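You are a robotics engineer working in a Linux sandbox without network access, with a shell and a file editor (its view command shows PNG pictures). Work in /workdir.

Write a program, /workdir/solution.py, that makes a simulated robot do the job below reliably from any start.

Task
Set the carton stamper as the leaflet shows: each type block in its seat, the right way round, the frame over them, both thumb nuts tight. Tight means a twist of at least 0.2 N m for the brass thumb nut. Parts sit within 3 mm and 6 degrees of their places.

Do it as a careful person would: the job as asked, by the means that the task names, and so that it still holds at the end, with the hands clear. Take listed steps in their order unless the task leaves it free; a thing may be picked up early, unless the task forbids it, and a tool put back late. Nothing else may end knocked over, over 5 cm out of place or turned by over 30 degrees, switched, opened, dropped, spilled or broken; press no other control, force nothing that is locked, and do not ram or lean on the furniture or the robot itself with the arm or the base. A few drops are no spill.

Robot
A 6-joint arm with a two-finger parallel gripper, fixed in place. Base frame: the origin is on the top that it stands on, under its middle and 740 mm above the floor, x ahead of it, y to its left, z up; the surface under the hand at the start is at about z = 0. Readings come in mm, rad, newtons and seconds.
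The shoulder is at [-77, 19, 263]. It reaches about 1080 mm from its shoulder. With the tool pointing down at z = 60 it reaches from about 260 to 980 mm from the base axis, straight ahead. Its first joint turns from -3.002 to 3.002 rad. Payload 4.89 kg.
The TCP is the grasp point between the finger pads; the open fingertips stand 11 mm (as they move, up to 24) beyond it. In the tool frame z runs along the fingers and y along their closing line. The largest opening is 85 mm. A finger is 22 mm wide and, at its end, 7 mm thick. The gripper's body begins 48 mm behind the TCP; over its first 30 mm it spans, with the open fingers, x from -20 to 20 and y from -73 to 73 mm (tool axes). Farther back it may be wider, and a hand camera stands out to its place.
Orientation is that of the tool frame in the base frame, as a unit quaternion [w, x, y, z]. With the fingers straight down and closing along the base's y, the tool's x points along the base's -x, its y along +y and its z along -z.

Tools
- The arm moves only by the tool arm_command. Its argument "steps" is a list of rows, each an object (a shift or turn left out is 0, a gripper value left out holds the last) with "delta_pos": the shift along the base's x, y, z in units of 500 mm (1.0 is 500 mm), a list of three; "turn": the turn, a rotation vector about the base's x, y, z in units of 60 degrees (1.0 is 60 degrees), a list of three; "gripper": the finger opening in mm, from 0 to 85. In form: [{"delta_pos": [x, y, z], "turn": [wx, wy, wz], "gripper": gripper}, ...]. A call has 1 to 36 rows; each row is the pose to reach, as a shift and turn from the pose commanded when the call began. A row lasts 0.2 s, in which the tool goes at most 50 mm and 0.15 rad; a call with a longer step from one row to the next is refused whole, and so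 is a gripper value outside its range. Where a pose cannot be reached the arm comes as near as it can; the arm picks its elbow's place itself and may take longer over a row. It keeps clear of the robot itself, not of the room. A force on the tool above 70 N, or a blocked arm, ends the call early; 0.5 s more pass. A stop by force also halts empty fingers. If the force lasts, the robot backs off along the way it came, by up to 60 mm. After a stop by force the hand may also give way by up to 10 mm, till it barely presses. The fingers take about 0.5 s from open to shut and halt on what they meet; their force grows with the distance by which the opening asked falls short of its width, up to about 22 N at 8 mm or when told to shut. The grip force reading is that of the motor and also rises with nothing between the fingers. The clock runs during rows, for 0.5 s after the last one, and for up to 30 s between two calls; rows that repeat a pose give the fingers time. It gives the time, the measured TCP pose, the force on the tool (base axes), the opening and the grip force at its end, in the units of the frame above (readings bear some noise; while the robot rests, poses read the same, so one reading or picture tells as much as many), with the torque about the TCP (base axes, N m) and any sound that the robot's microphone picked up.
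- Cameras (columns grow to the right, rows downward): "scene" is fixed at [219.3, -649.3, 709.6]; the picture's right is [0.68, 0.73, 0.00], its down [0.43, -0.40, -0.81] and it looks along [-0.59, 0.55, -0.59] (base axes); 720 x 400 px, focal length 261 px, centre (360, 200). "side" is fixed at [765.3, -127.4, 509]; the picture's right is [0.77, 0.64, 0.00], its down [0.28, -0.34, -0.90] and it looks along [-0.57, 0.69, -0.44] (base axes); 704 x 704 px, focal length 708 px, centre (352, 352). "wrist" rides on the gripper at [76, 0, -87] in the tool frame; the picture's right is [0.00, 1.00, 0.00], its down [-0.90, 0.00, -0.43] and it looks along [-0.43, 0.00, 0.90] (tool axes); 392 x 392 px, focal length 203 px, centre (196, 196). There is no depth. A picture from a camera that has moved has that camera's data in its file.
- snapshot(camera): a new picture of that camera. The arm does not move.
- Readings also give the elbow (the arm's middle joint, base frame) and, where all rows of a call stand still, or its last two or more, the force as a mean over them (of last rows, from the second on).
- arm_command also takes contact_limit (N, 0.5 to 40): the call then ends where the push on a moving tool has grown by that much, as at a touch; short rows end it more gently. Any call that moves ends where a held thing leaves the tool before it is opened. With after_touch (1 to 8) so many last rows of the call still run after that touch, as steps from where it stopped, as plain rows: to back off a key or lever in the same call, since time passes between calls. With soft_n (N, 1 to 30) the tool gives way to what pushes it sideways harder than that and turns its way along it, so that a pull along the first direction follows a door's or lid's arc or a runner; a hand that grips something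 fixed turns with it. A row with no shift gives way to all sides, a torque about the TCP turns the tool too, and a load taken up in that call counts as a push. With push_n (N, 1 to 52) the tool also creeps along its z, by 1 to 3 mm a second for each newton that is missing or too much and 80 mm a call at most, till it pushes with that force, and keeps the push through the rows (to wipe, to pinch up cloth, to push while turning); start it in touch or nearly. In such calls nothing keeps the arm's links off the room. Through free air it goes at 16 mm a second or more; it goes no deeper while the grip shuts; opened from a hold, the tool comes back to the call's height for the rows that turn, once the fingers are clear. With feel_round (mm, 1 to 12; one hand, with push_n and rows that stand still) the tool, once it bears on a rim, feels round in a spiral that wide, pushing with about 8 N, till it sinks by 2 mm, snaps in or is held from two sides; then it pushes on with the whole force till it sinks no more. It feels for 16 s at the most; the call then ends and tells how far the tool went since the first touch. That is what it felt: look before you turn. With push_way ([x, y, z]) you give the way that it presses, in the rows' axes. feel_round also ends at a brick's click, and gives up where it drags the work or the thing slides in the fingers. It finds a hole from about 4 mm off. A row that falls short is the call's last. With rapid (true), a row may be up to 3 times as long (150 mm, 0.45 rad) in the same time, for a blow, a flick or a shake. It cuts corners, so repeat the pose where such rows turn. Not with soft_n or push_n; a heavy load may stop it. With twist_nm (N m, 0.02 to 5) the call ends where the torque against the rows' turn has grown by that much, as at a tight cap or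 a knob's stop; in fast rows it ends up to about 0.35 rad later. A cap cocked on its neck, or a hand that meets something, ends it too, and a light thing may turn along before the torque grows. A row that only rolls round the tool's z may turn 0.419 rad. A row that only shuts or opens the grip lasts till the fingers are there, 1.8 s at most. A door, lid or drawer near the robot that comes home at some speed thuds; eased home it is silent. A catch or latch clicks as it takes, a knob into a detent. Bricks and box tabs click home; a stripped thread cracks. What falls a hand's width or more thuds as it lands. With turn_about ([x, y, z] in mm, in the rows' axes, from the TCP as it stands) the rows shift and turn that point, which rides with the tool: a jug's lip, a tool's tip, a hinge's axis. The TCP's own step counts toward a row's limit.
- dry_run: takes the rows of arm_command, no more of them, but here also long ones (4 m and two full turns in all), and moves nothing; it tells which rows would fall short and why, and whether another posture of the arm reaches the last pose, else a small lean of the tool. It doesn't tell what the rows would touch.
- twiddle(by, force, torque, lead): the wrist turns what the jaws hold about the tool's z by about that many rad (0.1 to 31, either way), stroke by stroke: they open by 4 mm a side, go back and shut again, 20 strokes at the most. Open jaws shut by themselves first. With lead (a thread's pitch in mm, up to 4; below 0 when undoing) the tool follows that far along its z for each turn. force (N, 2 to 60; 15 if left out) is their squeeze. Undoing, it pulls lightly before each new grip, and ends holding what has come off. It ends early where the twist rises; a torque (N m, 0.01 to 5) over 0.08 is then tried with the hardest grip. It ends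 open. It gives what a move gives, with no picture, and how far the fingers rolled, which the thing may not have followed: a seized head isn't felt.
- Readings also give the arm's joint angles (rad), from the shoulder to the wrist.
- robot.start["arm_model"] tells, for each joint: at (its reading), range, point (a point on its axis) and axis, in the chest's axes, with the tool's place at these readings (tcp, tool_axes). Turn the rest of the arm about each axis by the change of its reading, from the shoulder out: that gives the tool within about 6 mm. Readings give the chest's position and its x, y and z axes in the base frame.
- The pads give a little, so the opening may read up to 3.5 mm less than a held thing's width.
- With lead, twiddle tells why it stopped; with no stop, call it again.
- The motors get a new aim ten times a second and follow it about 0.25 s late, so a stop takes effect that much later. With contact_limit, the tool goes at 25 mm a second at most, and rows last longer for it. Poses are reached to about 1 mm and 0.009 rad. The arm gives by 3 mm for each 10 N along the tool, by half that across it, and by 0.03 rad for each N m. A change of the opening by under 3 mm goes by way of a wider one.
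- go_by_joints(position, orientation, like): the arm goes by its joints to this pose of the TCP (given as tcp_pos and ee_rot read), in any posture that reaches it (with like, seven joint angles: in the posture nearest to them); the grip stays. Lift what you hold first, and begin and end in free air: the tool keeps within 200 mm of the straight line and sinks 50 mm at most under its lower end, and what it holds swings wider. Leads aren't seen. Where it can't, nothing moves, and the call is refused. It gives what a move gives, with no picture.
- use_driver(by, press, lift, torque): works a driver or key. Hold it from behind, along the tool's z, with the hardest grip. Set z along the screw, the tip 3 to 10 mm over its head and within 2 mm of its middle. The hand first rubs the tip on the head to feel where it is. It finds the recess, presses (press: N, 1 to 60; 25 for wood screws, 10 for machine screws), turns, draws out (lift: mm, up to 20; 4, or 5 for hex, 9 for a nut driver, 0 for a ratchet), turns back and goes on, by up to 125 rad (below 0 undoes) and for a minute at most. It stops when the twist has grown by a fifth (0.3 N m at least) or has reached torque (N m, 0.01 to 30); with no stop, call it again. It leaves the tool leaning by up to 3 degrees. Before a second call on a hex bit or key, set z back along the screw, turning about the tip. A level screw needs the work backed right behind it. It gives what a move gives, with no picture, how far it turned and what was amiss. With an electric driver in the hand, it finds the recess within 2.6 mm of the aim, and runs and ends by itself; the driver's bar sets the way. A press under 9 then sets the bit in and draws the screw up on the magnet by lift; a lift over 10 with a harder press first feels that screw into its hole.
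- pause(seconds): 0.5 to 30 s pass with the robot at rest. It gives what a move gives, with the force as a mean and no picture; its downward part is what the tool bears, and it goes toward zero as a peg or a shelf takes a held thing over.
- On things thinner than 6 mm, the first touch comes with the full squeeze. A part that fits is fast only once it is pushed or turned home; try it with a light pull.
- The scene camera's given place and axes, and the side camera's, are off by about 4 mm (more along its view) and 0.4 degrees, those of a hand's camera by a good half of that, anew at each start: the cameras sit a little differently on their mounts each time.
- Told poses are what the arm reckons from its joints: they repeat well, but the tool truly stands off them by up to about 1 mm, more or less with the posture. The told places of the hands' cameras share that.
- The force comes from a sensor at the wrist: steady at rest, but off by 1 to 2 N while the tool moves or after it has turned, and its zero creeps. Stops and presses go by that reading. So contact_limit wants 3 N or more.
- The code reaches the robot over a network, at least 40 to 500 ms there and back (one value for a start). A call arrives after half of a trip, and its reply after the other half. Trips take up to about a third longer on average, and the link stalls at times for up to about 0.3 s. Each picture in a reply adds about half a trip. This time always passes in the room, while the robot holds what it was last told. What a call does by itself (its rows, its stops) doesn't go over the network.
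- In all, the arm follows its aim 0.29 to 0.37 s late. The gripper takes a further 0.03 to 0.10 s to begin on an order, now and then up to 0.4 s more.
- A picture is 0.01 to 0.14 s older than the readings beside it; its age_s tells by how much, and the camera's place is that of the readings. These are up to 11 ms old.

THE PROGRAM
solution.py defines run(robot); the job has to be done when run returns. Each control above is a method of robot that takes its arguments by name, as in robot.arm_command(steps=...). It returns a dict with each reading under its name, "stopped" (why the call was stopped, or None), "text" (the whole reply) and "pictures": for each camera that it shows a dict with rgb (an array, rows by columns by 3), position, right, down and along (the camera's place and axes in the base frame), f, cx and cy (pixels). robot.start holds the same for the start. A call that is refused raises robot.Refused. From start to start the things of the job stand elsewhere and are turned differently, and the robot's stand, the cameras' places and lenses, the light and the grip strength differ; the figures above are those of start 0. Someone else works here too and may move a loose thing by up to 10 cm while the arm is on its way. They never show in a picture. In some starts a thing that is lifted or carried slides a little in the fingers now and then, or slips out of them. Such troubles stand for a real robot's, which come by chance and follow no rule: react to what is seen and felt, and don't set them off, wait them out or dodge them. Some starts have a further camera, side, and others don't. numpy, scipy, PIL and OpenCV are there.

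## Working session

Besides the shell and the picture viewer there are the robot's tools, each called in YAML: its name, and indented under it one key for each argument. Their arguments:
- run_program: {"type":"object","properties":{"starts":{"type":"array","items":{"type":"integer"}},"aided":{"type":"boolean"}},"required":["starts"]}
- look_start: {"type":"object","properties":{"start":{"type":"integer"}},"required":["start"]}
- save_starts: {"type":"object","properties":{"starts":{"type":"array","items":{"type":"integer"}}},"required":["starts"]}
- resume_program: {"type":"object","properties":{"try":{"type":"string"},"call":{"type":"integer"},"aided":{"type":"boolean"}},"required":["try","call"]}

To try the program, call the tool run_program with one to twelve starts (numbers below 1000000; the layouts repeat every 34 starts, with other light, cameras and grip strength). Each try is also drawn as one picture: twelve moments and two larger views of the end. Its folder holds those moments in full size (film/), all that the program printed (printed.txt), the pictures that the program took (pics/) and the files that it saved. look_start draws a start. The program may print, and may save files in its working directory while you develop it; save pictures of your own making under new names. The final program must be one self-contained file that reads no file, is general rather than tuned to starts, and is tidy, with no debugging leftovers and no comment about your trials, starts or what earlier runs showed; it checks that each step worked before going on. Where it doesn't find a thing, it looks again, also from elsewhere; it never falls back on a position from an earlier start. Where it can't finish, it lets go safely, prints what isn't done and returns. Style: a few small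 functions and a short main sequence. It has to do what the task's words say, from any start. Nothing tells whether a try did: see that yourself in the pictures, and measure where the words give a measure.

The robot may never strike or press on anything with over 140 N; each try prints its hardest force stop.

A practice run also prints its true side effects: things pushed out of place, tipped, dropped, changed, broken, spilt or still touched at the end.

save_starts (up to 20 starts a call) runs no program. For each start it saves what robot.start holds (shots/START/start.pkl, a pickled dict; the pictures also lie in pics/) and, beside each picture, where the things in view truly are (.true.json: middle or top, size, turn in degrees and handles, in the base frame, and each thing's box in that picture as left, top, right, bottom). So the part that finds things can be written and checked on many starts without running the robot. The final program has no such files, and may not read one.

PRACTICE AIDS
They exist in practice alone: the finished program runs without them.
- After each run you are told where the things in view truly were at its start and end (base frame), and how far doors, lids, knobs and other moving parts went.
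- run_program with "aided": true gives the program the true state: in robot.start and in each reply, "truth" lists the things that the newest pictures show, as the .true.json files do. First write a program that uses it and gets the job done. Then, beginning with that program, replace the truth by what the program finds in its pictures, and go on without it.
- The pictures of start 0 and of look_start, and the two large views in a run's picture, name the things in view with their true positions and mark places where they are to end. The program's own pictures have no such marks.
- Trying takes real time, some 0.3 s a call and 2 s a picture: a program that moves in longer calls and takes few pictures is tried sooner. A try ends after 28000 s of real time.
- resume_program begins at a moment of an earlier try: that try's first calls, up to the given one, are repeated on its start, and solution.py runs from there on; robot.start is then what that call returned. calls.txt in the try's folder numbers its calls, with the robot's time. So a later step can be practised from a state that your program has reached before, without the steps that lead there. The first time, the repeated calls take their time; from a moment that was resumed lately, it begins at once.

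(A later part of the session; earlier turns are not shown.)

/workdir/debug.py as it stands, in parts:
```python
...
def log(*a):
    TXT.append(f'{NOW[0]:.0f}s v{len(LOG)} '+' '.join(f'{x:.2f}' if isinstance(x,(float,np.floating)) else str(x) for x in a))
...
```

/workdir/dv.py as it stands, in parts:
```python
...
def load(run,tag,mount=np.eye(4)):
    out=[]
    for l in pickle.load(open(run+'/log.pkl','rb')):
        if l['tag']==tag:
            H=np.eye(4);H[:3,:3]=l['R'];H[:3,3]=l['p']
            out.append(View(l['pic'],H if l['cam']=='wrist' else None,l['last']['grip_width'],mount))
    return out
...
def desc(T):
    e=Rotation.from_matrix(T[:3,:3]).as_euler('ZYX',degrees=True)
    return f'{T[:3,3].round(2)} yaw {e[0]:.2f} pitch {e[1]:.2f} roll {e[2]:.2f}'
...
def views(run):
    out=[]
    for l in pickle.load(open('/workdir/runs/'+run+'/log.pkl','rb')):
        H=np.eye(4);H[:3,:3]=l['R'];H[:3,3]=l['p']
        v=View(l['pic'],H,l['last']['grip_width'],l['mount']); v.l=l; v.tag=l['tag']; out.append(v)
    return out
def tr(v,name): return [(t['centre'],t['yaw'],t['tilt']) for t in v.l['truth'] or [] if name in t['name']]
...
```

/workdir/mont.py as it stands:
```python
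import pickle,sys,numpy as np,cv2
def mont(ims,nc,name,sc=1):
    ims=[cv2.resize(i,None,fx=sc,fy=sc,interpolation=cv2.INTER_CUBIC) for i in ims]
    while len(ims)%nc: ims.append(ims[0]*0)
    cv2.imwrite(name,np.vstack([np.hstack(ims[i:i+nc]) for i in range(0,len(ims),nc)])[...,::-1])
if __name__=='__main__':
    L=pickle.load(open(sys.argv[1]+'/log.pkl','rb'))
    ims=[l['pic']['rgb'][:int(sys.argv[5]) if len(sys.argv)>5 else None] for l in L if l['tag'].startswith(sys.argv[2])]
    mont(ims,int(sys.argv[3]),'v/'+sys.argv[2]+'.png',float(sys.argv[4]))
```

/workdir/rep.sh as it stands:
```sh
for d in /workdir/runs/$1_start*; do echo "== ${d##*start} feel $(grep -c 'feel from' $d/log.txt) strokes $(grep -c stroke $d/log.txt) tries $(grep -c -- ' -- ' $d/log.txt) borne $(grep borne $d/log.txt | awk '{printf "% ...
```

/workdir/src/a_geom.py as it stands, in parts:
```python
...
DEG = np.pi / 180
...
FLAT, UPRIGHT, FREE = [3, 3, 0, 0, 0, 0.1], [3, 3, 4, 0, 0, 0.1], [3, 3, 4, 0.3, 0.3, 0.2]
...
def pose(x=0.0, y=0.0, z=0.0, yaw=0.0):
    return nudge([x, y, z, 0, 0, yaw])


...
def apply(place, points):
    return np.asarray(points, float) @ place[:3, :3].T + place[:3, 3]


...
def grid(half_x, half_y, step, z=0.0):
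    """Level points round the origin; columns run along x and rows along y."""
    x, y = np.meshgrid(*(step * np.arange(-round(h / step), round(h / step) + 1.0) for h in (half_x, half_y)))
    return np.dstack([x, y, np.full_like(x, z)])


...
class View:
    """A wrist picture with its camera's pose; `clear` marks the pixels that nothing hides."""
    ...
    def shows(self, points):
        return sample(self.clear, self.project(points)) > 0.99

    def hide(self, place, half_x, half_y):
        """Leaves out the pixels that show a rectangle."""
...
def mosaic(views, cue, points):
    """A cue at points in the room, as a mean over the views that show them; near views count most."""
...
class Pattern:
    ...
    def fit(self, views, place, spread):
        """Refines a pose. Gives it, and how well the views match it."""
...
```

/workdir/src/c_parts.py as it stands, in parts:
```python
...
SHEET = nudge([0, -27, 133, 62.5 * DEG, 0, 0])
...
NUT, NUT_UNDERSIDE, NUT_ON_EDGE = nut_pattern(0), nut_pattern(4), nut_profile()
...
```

run_program:
  starts: [5,9,12,15,16,17]
  aided: true

```text
start 5: the program ran to its end; ended at 1317 s after 878 calls; force stops 0; side effects: none; picture: runs/033_start5/film.png
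truly, at the start (base frame, mm): steel stamp plate middle [255.0, 439.0, 19.0], turned 159.0 degrees; arrows block middle [26.0, 759.0, 16.0], turned 101.0 degrees; letter t block middle [256.0, 664.0, 21.0], turned 90.0 degrees; letter o block middle [190.0, 616.0, 21.0], turned 90.0 degrees; letter l block middle [190.0, 760.0, 21.0], turned 90.0 degrees; figure five block middle [375.0, 625.0, 16.0], turned 4.0 degrees; figure three block middle [144.0, 740.0, 21.0], turned 3.0 degrees; figure seven block middle [256.0, 760.0, 21.0], turned 90.0 degrees; figure two block middle [110.0, 637.0, 21.0], turned -108.0 degrees; figure four block middle [256.0, 712.0, 21.0], turned 90.0 degrees; silver clamping frame middle [166.0, 199.0, 27.0], turned 90.0 degrees; brass thumb nut middle [409.0, 362.0, 7.0], turned 0.0 degrees; brass thumb nut middle [266.0, 269.0, 15.0], turned -90.0 degrees; figure one block middle [190.0, 664.0, 21.0], turned 90.0 degrees; wooden type tray middle [190.0, 688.0, 6.0], turned 90.0 degrees; carton stamper leaflet middle [-75.0, 457.0, 133.0], turned 98.0 degrees
truly, at the end (base frame, mm): steel stamp plate middle [254.0, 439.0, 19.0], turned 159.0 degrees; arrows block middle [285.0, 399.0, 28.0], turned 160.0 degrees; letter t block middle [245.0, 415.0, 28.0], turned 159.0 degrees; letter o block middle [218.0, 425.0, 28.0], turned -21.0 degrees; letter l block middle [191.0, 435.0, 28.0], turned 159.0 degrees; figure five block middle [318.0, 442.0, 28.0], turned 159.0 degrees; figure three block middle [291.0, 452.0, 28.0], turned 159.0 degrees; figure seven block middle [264.0, 462.0, 28.0], turned 159.0 degrees; figure two block middle [237.0, 473.0, 28.0], turned 159.0 degrees; figure four block middle [210.0, 484.0, 28.0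], turned 159.0 degrees; silver clamping frame middle [255.0, 438.0, 30.0], turned 159.0 degrees; brass thumb nut middle [171.0, 471.0, 32.0], turned -112.0 degrees; brass thumb nut middle [337.0, 407.0, 32.0], turned -178.0 degrees; wooden parts board middle [204.0, 199.0, 9.0], turned 90.0 degrees; figure one block middle [190.0, 664.0, 21.0], turned 90.0 degrees; wooden type tray middle [190.0, 688.0, 6.0], turned 90.0 degrees
The stamper is set.

start 9: the program ran to its end; ended at 1306 s after 724 calls; force stops 0; side effects: none; picture: runs/033_start9/film.png
truly, at the start (base frame, mm): steel stamp plate middle [221.0, 432.0, 19.0], turned 170.0 degrees; arrows block middle [124.0, 736.0, 21.0], turned 90.0 degrees; letter t block middle [256.0, 664.0, 21.0], turned 90.0 degrees; letter o block middle [167.0, 563.0, 16.0], turned -179.0 degrees; letter l block middle [190.0, 760.0, 21.0], turned 90.0 degrees; figure five block middle [256.0, 616.0, 21.0], turned 90.0 degrees; figure three block middle [190.0, 712.0, 21.0], turned 90.0 degrees; figure seven block middle [268.0, 738.0, 21.0], turned -151.0 degrees; figure two block middle [70.0, 560.0, 16.0], turned 109.0 degrees; figure four block middle [388.0, 708.0, 16.0], turned -180.0 degrees; silver clamping frame middle [162.0, 210.0, 27.0], turned 90.0 degrees; brass thumb nut middle [396.0, 174.0, 7.0], turned -122.0 degrees; brass thumb nut middle [400.0, 332.0, 7.0], turned -92.0 degrees; wooden parts board middle [200.0, 210.0, 9.0], turned 90.0 degrees
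truly, at the end (base frame, mm): steel stamp plate middle [220.0, 432.0, 19.0], turned 170.0 degrees; arrows block middle [258.0, 399.0, 28.0], turned 170.0 degrees; letter t block middle [215.0, 407.0, 28.0], turned 170.0 degrees; letter o block middle [187.0, 411.0, 28.0], turned -10.0 degrees; letter l block middle [159.0, 416.0, 28.0], turned 170.0 degrees; figure five block middle [281.0, 448.0, 28.0], turned 170.0 degrees; figure three block middle [253.0, 452.0, 28.0], turned 170.0 degrees; figure seven block middle [225.0, 457.0, 28.0], turned 170.0 degrees; figure two block middle [196.0, 462.0, 28.0], turned 170.0 degrees; figure four block middle [168.0, 467.0, 28.0], turned 170.0 degrees; silver clamping frame middle [219.0, 433.0, 30.0], turned 170.0 degrees; brass thumb nut middle [132.0, 447.0, 32.0], turned -179.0 degrees; brass thumb nut middle [400.0, 332.0, 7.0], turned -92.0 degrees; carton stamper leaflet middle [-94.0, 407.0, 133.0], turned 84.0 degrees
Stopped: a thumb nut was not found.
Not done: second thumb nut.

start 12: the program ran to its end; ended at 873 s after 602 calls; force stops 0; side effects: none; picture: runs/033_start12/film.png
truly, at the start (base frame, mm): steel stamp plate middle [271.0, 457.0, 19.0], turned -98.0 degrees; arrows block middle [124.0, 736.0, 21.0], turned 90.0 degrees; letter t block middle [452.0, 566.0, 16.0], turned -36.0 degrees; letter o block middle [190.0, 616.0, 21.0], turned 90.0 degrees; letter l block middle [190.0, 760.0, 21.0], turned 90.0 degrees; figure five block middle [256.0, 616.0, 21.0], turned 90.0 degrees; figure three block middle [190.0, 712.0, 21.0], turned 90.0 degrees; figure seven block middle [239.0, 736.0, 21.0], turned -164.0 degrees; figure two block middle [155.0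, 454.0, 16.0], turned -13.0 degrees; figure four block middle [372.0, 714.0, 16.0], turned -61.0 degrees; silver clamping frame middle [156.0, 202.0, 27.0], turned 97.0 degrees; brass thumb nut middle [383.0, 200.0, 7.0], turned 5.0 degrees; brass thumb nut middle [240.0, 309.0, 15.0], turned 16.0 degrees; figure one block middle [190.0, 664.0, 21.0], turned 90.0 degrees; wooden type tray middle [190.0, 688.0, 6.0], turned 90.0 degrees; carton stamper leaflet middle [-62.0, 399.0, 133.0], turned 95.0 degrees
truly, at the end (base frame, mm): steel stamp plate middle [271.0, 457.0, 19.0], turned -98.0 degrees; arrows block middle [303.0, 496.0, 28.0], turned -98.0 degrees; letter t block middle [296.0, 453.0, 28.0], turned -98.0 degrees; letter o block middle [293.0, 425.0, 28.0], turned -98.0 degrees; letter l block middle [289.0, 396.0, 28.0], turned -98.0 degrees; figure five block middle [253.0, 518.0, 28.0], turned -98.0 degrees; figure three block middle [249.0, 489.0, 28.0], turned -97.0 degrees; figure seven block middle [245.0, 460.0, 28.0], turned -98.0 degrees; figure two block middle [241.0, 431.0, 28.0], turned -98.0 degrees; figure four block middle [237.0, 403.0, 28.0], turned -98.0 degrees; silver clamping frame middle [271.0, 457.0, 30.0], turned 83.0 degrees; brass thumb nut middle [259.0, 369.0, 38.0], turned 26.0 degrees; brass thumb nut middle [259.0, 363.0, 51.0], turned 15.0 degrees; wooden parts board middle [193.0, 207.0, 9.0], turned 97.0 degrees; carton stamper leaflet middle [-62.0, 399.0, 133.0], turned 95.0 degrees; figure one block middle [190.0, 664.0, 21.0], turned 90.0 degrees
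Stopped: a thumb nut was not found.
Not done: first thumb nut, second thumb nut.

start 15: the program ran to its end; ended at 672 s after 465 calls; force stops 0; side effects: none; picture: runs/033_start15/film.png
truly, at the start (base frame, mm): steel stamp plate middle [221.0, 451.0, 19.0], turned 93.0 degrees; arrows block middle [117.0, 711.0, 21.0], turned 117.0 degrees; letter t block middle [373.0, 654.0, 16.0], turned -149.0 degrees; letter o block middle [175.0, 612.0, 21.0], turned 88.0 degrees; letter l block middle [220.0, 757.0, 21.0], turned -1.0 degrees; figure five block middle [249.0, 602.0, 21.0], turned -108.0 degrees; figure three block middle [179.0, 708.0, 21.0], turned 88.0 degrees; figure seven block middle [390.0, 772.0, 16.0], turned -29.0 degrees; figure two block middle [99.0, 623.0, 21.0], turned 103.0 degrees; figure four block middle [245.0, 706.0, 21.0], turned 88.0 degrees; silver clamping frame middle [164.0, 200.0, 27.0], turned 94.0 degrees; brass thumb nut middle [269.0, 145.0, 15.0], turned 167.0 degrees; brass thumb nut middle [397.0, 314.0, 7.0], turned -44.0 degrees; carton stamper leaflet middle [-77.0, 411.0, 133.0], turned 92.0 degrees; figure one block middle [177.0, 660.0, 21.0], turned 88.0 degrees; wooden type tray middle [178.0, 684.0, 6.0], turned 88.0 degrees
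truly, at the end (base frame, mm): steel stamp plate middle [221.0, 451.0, 19.0], turned 93.0 degrees; arrows block middle [197.0, 406.0, 28.0], turned 93.0 degrees; letter t block middle [195.0, 449.0, 28.0], turned 93.0 degrees; letter o block middle [194.0, 478.0, 28.0], turned 93.0 degrees; letter l block middle [192.0, 507.0, 28.0], turned 93.0 degrees; figure five block middle [249.0, 394.0, 28.0], turned 93.0 degrees; figure three block middle [248.0, 423.0, 28.0], turned 93.0 degrees; figure seven block middle [246.0, 452.0, 28.0], turned 93.0 degrees; figure two block middle [246.0, 481.0, 28.0], turned 92.0 degrees; figure four block middle [244.0, 510.0, 28.0], turned 92.0 degrees; silver clamping frame middle [221.0, 451.0, 30.0], turned 93.0 degrees; brass thumb nut middle [269.0, 145.0, 15.0], turned 167.0 degrees; brass thumb nut middle [397.0, 314.0, 7.0], turned -44.0 degrees; carton stamper leaflet middle [-77.0, 411.0, 133.0], turned 92.0 degrees
Stopped: the arm's way is blocked.
Not done: first thumb nut, second thumb nut.

start 16: the program ran to its end; ended at 1212 s after 779 calls; force stops 0; side effects: none; picture: runs/033_start16/film.png
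truly, at the start (base frame, mm): steel stamp plate middle [191.0, 458.0, 19.0], turned 93.0 degrees; arrows block middle [119.0, 749.0, 21.0], turned 88.0 degrees; letter t block middle [259.0, 668.0, 21.0], turned 132.0 degrees; letter o block middle [181.0, 627.0, 21.0], turned 88.0 degrees; letter l block middle [186.0, 771.0, 21.0], turned 88.0 degrees; figure five block middle [352.0, 601.0, 16.0], turned 41.0 degrees; figure three block middle [184.0, 723.0, 21.0], turned 88.0 degrees; figure seven block middle [252.0, 769.0, 21.0], turned 88.0 degrees; figure two block middle [107.0, 626.0, 21.0], turned 125.0 degrees; figure four block middle [250.0, 721.0, 21.0], turned 88.0 degrees; silver clamping frame middle [163.0, 205.0, 27.0], turned 83.0 degrees; brass thumb nut middle [354.0, 179.0, 7.0], turned -36.0 degrees; brass thumb nut middle [378.0, 370.0, 7.0], turned -162.0 degrees; figure one block middle [183.0, 675.0, 21.0], turned 88.0 degrees; carton stamper leaflet middle [-62.0, 428.0, 133.0], turned 89.0 degrees; wooden type tray middle [184.0, 699.0, 6.0], turned 88.0 degrees
truly, at the end (base frame, mm): steel stamp plate middle [191.0, 457.0, 19.0], turned 94.0 degrees; arrows block middle [168.0, 413.0, 28.0], turned 94.0 degrees; letter t block middle [165.0, 456.0, 28.0], turned 94.0 degrees; letter o block middle [163.0, 484.0, 28.0], turned -86.0 degrees; letter l block middle [161.0, 514.0, 28.0], turned 94.0 degrees; figure five block middle [220.0, 401.0, 28.0], turned 93.0 degrees; figure three block middle [219.0, 430.0, 28.0], turned 94.0 degrees; figure seven block middle [216.0, 459.0, 28.0], turned 94.0 degrees; figure two block middle [215.0, 488.0, 28.0], turned 93.0 degrees; figure four block middle [213.0, 516.0, 28.0],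 turned 94.0 degrees; silver clamping frame middle [191.0, 458.0, 30.0], turned 94.0 degrees; brass thumb nut middle [185.0, 546.0, 32.0], turned 4.0 degrees; brass thumb nut middle [196.0, 369.0, 32.0], turned -129.0 degrees; wooden parts board middle [200.0, 200.0, 9.0], turned 83.0 degrees; carton stamper leaflet middle [-62.0, 428.0, 133.0], turned 89.0 degrees; figure one block middle [183.0, 675.0, 21.0], turned 88.0 degrees
The stamper is set.

start 17: the program ran to its end; ended at 1160 s after 825 calls; force stops 0; side effects: none; picture: runs/033_start17/film.png
truly, at the start (base frame, mm): steel stamp plate middle [317.0, 452.0, 19.0], turned 83.0 degrees; arrows block middle [124.0, 736.0, 21.0], turned 90.0 degrees; letter t block middle [256.0, 664.0, 21.0], turned 90.0 degrees; letter o block middle [183.0, 513.0, 16.0], turned 12.0 degrees; letter l block middle [190.0, 760.0, 21.0], turned 90.0 degrees; figure five block middle [256.0, 616.0, 21.0], turned 90.0 degrees; figure three block middle [190.0, 712.0, 21.0], turned 90.0 degrees; figure seven block middle [256.0, 760.0, 21.0], turned 90.0 degrees; figure two block middle [65.0, 587.0, 16.0], turned -12.0 degrees; figure four block middle [256.0, 712.0, 21.0], turned 90.0 degrees; silver clamping frame middle [162.0, 214.0, 27.0], turned 84.0 degrees; brass thumb nut middle [386.0, 291.0, 7.0], turned 50.0 degrees; brass thumb nut middle [339.0, 210.0, 7.0], turned -4.0 degrees; figure one block middle [190.0, 664.0, 21.0], turned 90.0 degrees; wooden type tray middle [190.0, 688.0, 6.0], turned 90.0 degrees; wooden parts board middle [200.0, 210.0, 9.0], turned 84.0 degrees
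truly, at the end (base frame, mm): steel stamp plate middle [315.0, 451.0, 19.0], turned 83.0 degrees; arrows block middle [284.0, 411.0, 28.0], turned 83.0 degrees; letter t block middle [289.0, 454.0, 28.0], turned 83.0 degrees; letter o block middle [292.0, 482.0, 28.0], turned -97.0 degrees; letter l block middle [296.0, 511.0, 28.0], turned 83.0 degrees; figure five block middle [334.0, 391.0, 28.0], turned 83.0 degrees; figure three block middle [337.0, 419.0, 28.0], turned 83.0 degrees; figure seven block middle [340.0, 448.0, 28.0], turned 83.0 degrees; figure two block middle [344.0, 477.0, 28.0], turned 83.0 degrees; figure four block middle [347.0, 505.0, 28.0], turned 83.0 degrees; silver clamping frame middle [315.0, 451.0, 30.0], turned 83.0 degrees; brass thumb nut middle [305.0, 363.0, 32.0], turned 72.0 degrees; brass thumb nut middle [325.0, 539.0, 32.0], turned 28.0 degrees; wooden parts board middle [200.0, 210.0, 9.0], turned 84.0 degrees; figure one block middle [190.0, 664.0, 21.0], turned 90.0 degrees; wooden type tray middle [190.0, 688.0, 6.0], turned 90.0 degrees
The stamper is set.
```

```bash
cd /workdir; sh rep.sh 033
```

```text
== 12 feel 2 strokes 0 tries 16 borne  left 5.74 
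444s v71 !! block gone 7
686s v102 !! not taken 12.53 16.00
== 15 feel 2 strokes 0 tries 12 borne  left 5.50 
== 16 feel 1 strokes 98 tries 15 borne 0.27 0.31  left 6.39 
== 17 feel 1 strokes 100 tries 16 borne 0.17 0.33 0.10 0.38  left 7.74 
522s v91 !! not taken 16.84 16.00
== 5 feel 0 strokes 101 tries 18 borne 0.29 0.31  left 5.85 
403s v69 !! not taken -0.62 0.00
543s v85 !! slipped frame [230.2 276.3 113.4] y-71.9 p-10.8 r179.8
652s v102 !! slipped first thumb nut [407. 360.1 91.7] y-108.4 p0.2 r180.0
== 9 feel 4 strokes 49 tries 14 borne 0.37  left 16.78 7.26 
```

```bash
cd /workdir && for s in 9 12 15; do echo == $s; sed -n '/-- frame/,$p' runs/033_start$s/log.txt | grep -vE 'check|stroke|pull|plate' | tr -s ' '| sed 's/ p0.0 r0.0//g'| cut -c1-130; done;  echo == 17; sed -n '/-- frame/,/-- first/p' runs/033_start17/log.txt | tr -s ' '
```

```text
== 9
662s v82 -- frame
673s v84 frame [162. 212.8 14. ] y90.0 [161.8 210.7 21.7] y89.8 p0.5 r-0.1 1.50
715s v86 frame in hand [ 0.3 -0.5 -0. ] y0.1 p-8.7 r-0.9 0.91
719s v87 frame in hand [-1.6 -1. -1.1] y-1.0 p-2.6 r1.4 0.80
723s v87 frame left 16.78
725s v88 frame in hand [-0.4 0.2 -0.3] y0.0 p-4.9 r0.6 0.77
730s v88 frame left 7.26
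735s v88 -- frame
746s v90 frame [220.7 433.2 23. ] y171.0 [220.5 433.9 24.8] y169.8 p-0.8 r0.4 1.66
746s v90 -- first thumb nut
758s v91 nut above [396.7 175.2 25. ] y0.0 0.95 [395.7 175.2 25. ] y-160.0 0.59
769s v94 nut [396.6 175. 13. ] y-1.1 p-2.7 r0.3 0.92 under [396.6 175. 12.5] y1.4 p-1.5 r0.4 -0.27
793s v96 inserted [ 0.4 -0. -0.1] y0.1 p0.1 r0.1
798s v96 -- first thumb nut
804s v97 nut above [133.9 448.2 25. ] y0.0 0.85 [137.9 451.2 25. ] y-150.0 0.61
815s v100 nut [132.7 448.7 43.5] y2.6 p-0.9 r0.3 0.86 under [132.8 448.7 42.7] y4.2 p0.8 r1.1 -0.49
1099s v101 borne 0.37
1117s v104 nut above [132.5 447.8 25. ] y0.0 0.93 [137.5 447.8 25. ] y180.0 0.61
1128s v107 nut [131.9 448.4 37.6] y3.5 p0.6 r0.2 0.90 under [131.9 448.5 36.5] y0.6 p1.7 r1.9 -0.50
1128s v107 nut done True [ 0.7 -0.4 -0.7] y-169.2
1128s v107 -- second thumb nut
1136s v108 nut above [394.1 153.3 25. ] y0.0 0.01 [404.1 156.3 25. ] y60.0 0.01
1141s v109 nut above [202.1 489.3 25. ] y0.0 0.27 [205.1 494.3 25. ] y-100.0 0.65
1152s v112 nut [196.2 494.3 33.3] y-4.5 p-13.0 r24.4 0.21 under [196.3 495. 34.4] y-0.2 p-3.5 r-1.2 -2.95
1159s v113 nut above [105.1 184.3 25. ] y0.0 0.01 [105.1 182.3 25. ] y70.0 0.01
1163s v114 nut above [161.1 193.3 25. ] y0.0 0.00 [161.1 193.3 25. ] y0.0 0.00
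1166s v115 nut above [161.1 141.3 25. ] y0.0 0.00 [161.1 141.3 25. ] y0.0 0.00
1169s v116 nut above [161.1 219.3 25. ] y0.0 0.00 [161.1 219.3 25. ] y0.0 0.00
1202s v122 nut above [203.1 489.3 25. ] y0.0 0.25 [206.1 494.3 25. ] y-100.0 0.63
1213s v125 nut [202.1 492.8 16.9] y-3.9 p20.3 r-47.5 0.36 under [201.6 492.3 17.8] y-4.4 p15.5 r-44.2 -2.43
1221s v126 nut above [400.1 332.3 25. ] y0.0 0.96 [400.1 332.3 25. ] y20.0 0.58
1232s v129 nut [399.9 332.9 12.6] y-0.0 p-3.6 r-2.7 0.77 under [400. 332.9 11.9] y8.5 p-1.7 r-1.5 -1.03
1239s v130 nut above [258.1 490.3 25. ] y0.0 0.34 [256.1 485.3 25. ] y-100.0 0.73
1250s v133 nut [257.2 485.3 15.3] y-9.4 p-9.8 r64.0 0.50 under [257.9 486.8 12.5] y-9.1 p-20.5 r53.5 -14.36
== 12
592s v90 -- frame
626s v97 frame [156.2 203.1 23. ] y96.0 [155.7 202.5 22.8] y97.1 p-0.1 r0.1 1.51
656s v99 frame in hand [-1. -0. -1.6] y0.1 p-6.4 r-1.4 0.88
659s v100 frame in hand [ 0.3 -0.2 0.6] y-0.2 p-0.1 r0.2 0.91
663s v100 frame left 5.74
668s v100 -- frame
673s v102 frame [271. 456.9 23. ] y84.0 [271.4 458.7 26.3] y82.4 p2.9 r3.2 1.32
686s v102 !! not taken 12.53 16.00
691s v102 -- frame
696s v104 frame [271.7 457.1 23. ] y-96.0 [271.7 458.3 24.9] y-97.5 p-1.2 r0.8 1.44
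696s v104 -- first thumb nut
704s v105 nut above [241. 309.9 25. ] y0.0 0.96 [244. 308.9 25. ] y170.0 0.59
712s v108 nut [239.6 310.1 19.6] y5.1 p-1.3 r-1.2 0.74 under [239.9 309.4 20.3] y-2.1 p-1.7 r0.8 -2.64
718s v109 nut above [383. 200.9 25. ] y0.0 0.95 [384. 199.9 25. ] y160.0 0.57
728s v112 nut [382.6 200.3 13.4] y5.0 p-3.3 r-1.6 0.90 under [382.7 200.2 12.9] y-0.2 p-2.5 r-0.2 -1.32
748s v114 inserted [ 0.3 0. -0.3] y-0.1 p-0.2 r0.2
753s v114 -- first thumb nut
756s v115 nut above [259.3 368.4 25. ] y0.0 0.83 [264.3 368.4 25. ] y180.0 0.59
765s v118 nut [258. 369.3 42. ] y0.3 p-3.6 r-0.8 0.65 under [258.7 368.7 42.4] y1.8 p0.7 r3.0 -5.58
769s v119 nut above [240.1 308.8 25. ] y0.0 0.96 [244.1 307.8 25. ] y160.0 0.59
779s v122 nut [240. 309.5 21. ] y0.7 p-3.3 r-1.4 0.80 under [240.2 309.3 21. ] y0.8 p-2.5 r0.7 -1.65
798s v124 feel from [ -0.6 -0.2 -13.6] y-0.1 p0.2 r-0.2
816s v124 inserted [ -3.8 0.6 -13.5] y0.2 p0.1 r-0.4
819s v124 feel from [ 0.7 -1.5 -13.2] y-0.1 p-0.1 r0.1
837s v124 inserted [ 6. -0.2 -13. ] y-0.1 p0.1 r0.4
842s v124 -- first thumb nut
844s v125 nut above [259.9 359.7 25. ] y0.0 0.58 [265.9 372.7 25. ] y30.0 0.58
847s v126 nut above [223.2 329.7 25. ] y0.0 0.02 [216.2 330.7 25. ] y20.0 0.04
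850s v127 nut above [389.2 206.7 25. ] y0.0 0.07 [390.2 207.7 25. ] y0.0 0.11
854s v128 nut above [203.2 436.7 25. ] y0.0 0.34 [210.2 438.7 25. ] y-10.0 0.66
863s v131 nut [207.3 432.7 30.6] y-1.5 p-0.2 r3.2 0.22 under [207.6 432.7 30. ] y-1.7 p-4.7 r-1.1 -0.37
869s v132 nut above [222.2 492.7 25. ] y0.0 0.34 [217.2 492.7 25. ] y0.0 0.59
873s v133 nut above [104.2 181.7 25. ] y0.0 0.01 [104.2 180.7 25. ] y50.0 0.01
== 15
556s v82 -- frame
567s v84 frame [163.1 202.2 14. ] y93.0 [164.2 199.2 23. ] y94.3 p0.0 r0.4 1.48
601s v86 frame in hand [ 0. -0.5 -1.1] y0.3 p-5.1 r-2.2 0.79
603s v87 frame in hand [-0. -0.5 0.1] y-0.1 p-0.2 r0.1 0.84
608s v87 frame left 5.50
612s v87 -- frame
619s v89 frame [221.1 450.4 23. ] y93.0 [221.5 452. 23.4] y92.9 p-0.5 r1.7 1.20
619s v89 -- first thumb nut
630s v90 nut above [269.1 144.4 25. ] y0.0 0.97 [273.1 144.4 25. ] y180.0 0.58
641s v93 nut [269.9 145.1 22.2] y0.1 p0.8 r-0.7 0.96 under [270. 145.1 21.7] y-0.2 p1.1 r-1.1 -2.06
== 17
450s v84 -- frame
460s v86 frame [162.4 214.3 23. ] y-96.0 p0.0 r0.0 [162.2 213.9 22.5] y-95.4 p0.2 r-0.1 1.55
470s v87 plate [-0.6 -0.3 0. ] y-0.2 p0.0 r0.0 0.71
489s v88 frame in hand [ 0.5 -0.1 0.1] y0.4 p8.1 r1.0 0.93
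492s v89 frame in hand [ 0.1 0.1 -0.6] y-0.2 p0.3 r-0.6 0.88
496s v89 frame left 7.74
500s v89 -- frame
505s v91 frame [316.7 451.6 23. ] y-96.0 p0.0 r0.0 [317.1 454. 22. ] y-96.8 p1.0 r-2.9 1.13
522s v91 !! not taken 16.84 16.00
526s v91 -- frame
535s v93 frame [317.2 452.8 23. ] y-96.0 p0.0 r0.0 [316.8 451.1 26.2] y-96.8 p0.6 r-0.5 1.26
535s v93 -- first thumb nut
```

```bash
cd /workdir && python3 - <<'E'
from dv import *
ims=[]
for r,idx in (('033_start9',(125,126,127,128)),('033_start12',(114,115,116,117)),('033_start12',(100,101)),('033_start17',(89,90))):
    V=views(r)
    for i in idx: ims.append(V[i].rgb[:290].astype(np.uint8)); print(r,i,desc(V[i].hand),V[i].l['pic'].get('age_s'),V[i].l['last'])
mont(ims,4,'/workdir/v/a.png',1)
E
```

```text
033_start9 125 [439.4 396.8 115.2] yaw -124.46 pitch 0.05 roll -179.85 0.115 {'grip_width': 31.4}
033_start9 126 [397.9 450.3 109.6] yaw -124.87 pitch 0.00 roll -180.00 0.111 {'grip_width': 31.4}
033_start9 127 [512.6 368.8 109.7] yaw -124.87 pitch 0.05 roll 179.90 0.13 {'grip_width': 31.4}
033_start9 128 [400.1 332.2 100.4] yaw -124.97 pitch 0.00 roll -180.00 0.119 {'grip_width': 31.4}
033_start12 114 [285.1 439.7 114.7] yaw -109.79 pitch -0.44 roll 179.83 0.034 {'grip_width': 31.7}
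033_start12 115 [226.4 481.9 110.8] yaw -109.79 pitch -0.22 roll 179.71 0.035 {'grip_width': 31.7}
033_start12 116 [357.5 433.1 110.7] yaw -109.79 pitch -0.31 roll 179.64 0.018 {'grip_width': 31.7}
033_start12 117 [259.3 368.8 100.2] yaw -109.79 pitch -0.28 roll 179.80 0.019 {'grip_width': 31.7}
033_start12 100 [238.5 507.9 172.6] yaw -105.53 pitch 0.02 roll -179.84 0.022 {'grip_width': 8.0}
033_start12 101 [325.4 483.5 171.7] yaw -105.53 pitch -0.09 roll 179.93 0.013 {'grip_width': 8.0}
033_start17 89 [302.2 510.1 171.7] yaw -124.97 pitch 0.21 roll 179.85 0.03 {'grip_width': 8.0}
033_start17 90 [376.1 457.6 172. ] yaw -124.97 pitch 0.21 roll 179.85 0.044 {'grip_width': 8.0}
```

View /workdir/v/a.png

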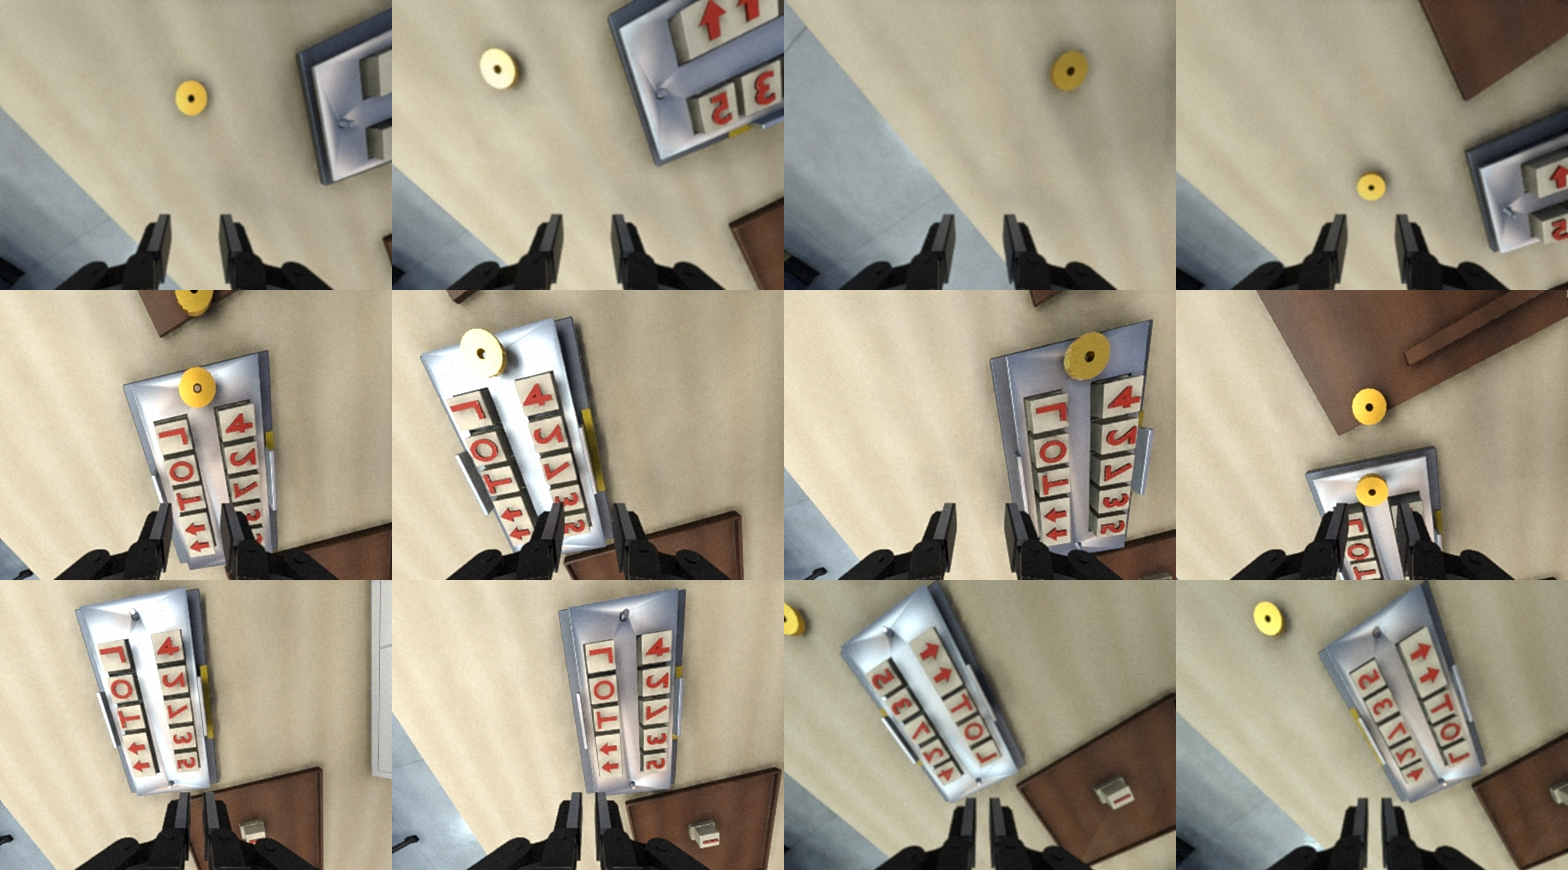

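```bash
cd /workdir && cat > t24.py <<'E'
from dv import *
import os,itertools
def sets(since='014'):
    for r in sorted(os.listdir('runs')):
        if r[:3]>=since and os.path.exists(f'runs/{r}/log.pkl'):
            V=views(r); n=0
            for tag,g in itertools.groupby(V,lambda v:v.tag):
                g=list(g)
                if tag.startswith('survey'):
                    for k in range(0,len(g),6):
                        s=g[k:k+6]
                        if len(s)<4 or (n>1 and r[:3]<'033'): continue
                        n+=1
                        for v in s:
                            if v.l.get('leaflet') is not None: v.hide(v.l['leaflet']@SHEET,212,150)
                        T={tuple(t[0]) for v in s for t in tr(v,'thumb nut')}
                        yield r,s,[np.array(t) for t in T]
if __name__=='__main__':
    D=list(sets()); 
    for r,s,T in D:
        for v in s: v.l=dict(plate=v.l['plate'])
    pickle.dump([(r,[v.__dict__ for v in s],T) for r,s,T in D],open('/tmp/surv.pkl','wb')); print(len(D))
E
python3 t24.py; cat > t25.py <<'E'
from dv import *
def mk(d):
    v=View.__new__(View); v.__dict__=d; return v
D=[(r,[mk(d) for d in s],T) for r,s,T in pickle.load(open('/tmp/surv.pkl','rb'))]
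def strength(s,cue,points,mx):
    if mx: return np.max([ndimage.white_tophat(ndimage.gaussian_filter(mosaic([v],cue,points),2.5),20) for v in s],0)
    return ndimage.white_tophat(ndimage.gaussian_filter(mosaic(s,cue,points),2.5),20)
for name,cue,mx in (('yel',yellowness,0),('brass',brass,0),('brassmax',brass,1)):
    out=[]
    for r,s,T in D:
        points=s[0].l['plate'][:3,3]+[0,0,20]+grid(550,550,2)
        S=strength(s,cue,points,mx); found=(S==ndimage.maximum_filter(S,19))&(S>0.01)
        P,W=points[found],S[found]; o=np.argsort(-W); P,W=P[o],W[o]
        for t in T:
            k=np.nonzero(norm(P[:,:2]-t[:2],axis=1)<20)[0]
            out.append((round(float(W[k[0]]),2),int(k[0]),r) if len(k) else (0,99,r))
    print(name,len(out),sorted(out)[:8],sorted(x[1] for x in out)[-10:])
E
python3 t25.py
```

```text
50
yel 100 [(0.04, 25, '033_start9'), (0.11, 10, '033_start9'), (0.29, 1, '030_start4'), (0.32, 2, '019_start26'), (0.33, 1, '018_start26'), (0.33, 1, '023_start4'), (0.33, 1, '024_start4'), (0.34, 1, '032_start4')] [1, 1, 1, 1, 1, 1, 2, 2, 10, 25]
brass 100 [(0.12, 3, '033_start9'), (0.31, 3, '018_start2'), (0.33, 2, '033_start9'), (0.34, 2, '015_start24'), (0.41, 1, '017_start24'), (0.42, 1, '017_start6'), (0.45, 2, '019_start26'), (0.46, 1, '033_start5')] [1, 1, 1, 1, 2, 2, 2, 2, 3, 3]
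brassmax 100 [(0.3, 1, '033_start9'), (0.31, 3, '018_start2'), (0.34, 2, '015_start24'), (0.34, 2, '033_start9'), (0.43, 1, '017_start6'), (0.46, 1, '033_start5'), (0.48, 1, '015_start6'), (0.49, 0, '015_start24')] [1, 1, 1, 1, 1, 1, 1, 2, 2, 3]
```

```bash
cd /workdir && cat > t26.py <<'E'
from dv import *
import os
out=[]
for r in sorted(os.listdir('runs')):
    if r[:3]>='014' and r[:3]!='022' and os.path.exists(f'runs/{r}/log.pkl'):
        for i,v in enumerate(views(r)):
            if v.tag in('measure_nut','measure_frame','track_plate','get_bearings'):
                for c,yaw,tilt in tr(v,'thumb nut'):
                    top=pose(c[0],c[1],c[2]+6.5); d=v.camera[:3,3]-top[:3,3]
                    if tilt<2 and v.shows(apply(top,NUT.points)).mean()>.95 and norm(d[:2])<.75*d[2]:
                        p,m=NUT.fit([v],top,FLAT); s=mosaic([v],brass,apply(p,grid(8,8,1))).mean()
                        out.append((round(float(s),2),round(float(m),2),r,i,(np.arctan(d[:2]/d[2])/DEG).round().tolist()))
out.sort(); print(len(out))
for o in out[:26]: print(o)
print(np.percentile([o[0] for o in out],[10,25,50,75,100]))
E
python3 t26.py
```

```text
467
(0.04, 0.19, '033_start12', 115, [-20.0, 15.0])
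(0.14, 0.35, '033_start9', 89, [-32.0, 11.0])
(0.19, 0.27, '033_start9', 63, [-35.0, 14.0])
(0.19, 0.3, '033_start9', 40, [-34.0, 14.0])
(0.19, 0.34, '033_start9', 34, [-35.0, 13.0])
(0.21, 0.41, '033_start12', 105, [-17.0, 14.0])
(0.22, 0.35, '033_start9', 69, [-35.0, 13.0])
(0.22, 0.4, '033_start9', 102, [-35.0, 13.0])
(0.22, 0.45, '033_start9', 81, [-35.0, 13.0])
(0.23, 0.39, '033_start9', 75, [-34.0, 14.0])
(0.23, 0.43, '033_start9', 46, [-35.0, 13.0])
(0.23, 0.44, '033_start9', 52, [-35.0, 13.0])
(0.26, 0.44, '033_start9', 27, [-35.0, 13.0])
(0.27, 0.54, '033_start9', 126, [-14.0, 17.0])
(0.3, 0.57, '033_start12', 119, [-17.0, 14.0])
(0.3, 0.94, '015_start33', 105, [23.0, 1.0])
(0.3, 0.95, '015_start33', 110, [23.0, -4.0])
(0.31, 0.93, '015_start33', 94, [23.0, 5.0])
(0.34, 0.9, '015_start33', 109, [23.0, -24.0])
(0.35, 0.96, '015_start33', 99, [15.0, -19.0])
(0.37, 0.91, '015_start33', 90, [24.0, 16.0])
(0.38, 0.29, '033_start12', 130, [-26.0, 1.0])
(0.38, 0.95, '017_start24', 122, [24.0, -2.0])
(0.38, 0.95, '031_start3', 54, [24.0, 3.0])
(0.39, 0.95, '015_start33', 95, [-1.0, -25.0])
(0.4, 0.8, '033_start9', 97, [-22.0, 14.0])
[0.44  0.585 0.74  0.79  0.86 ]
```

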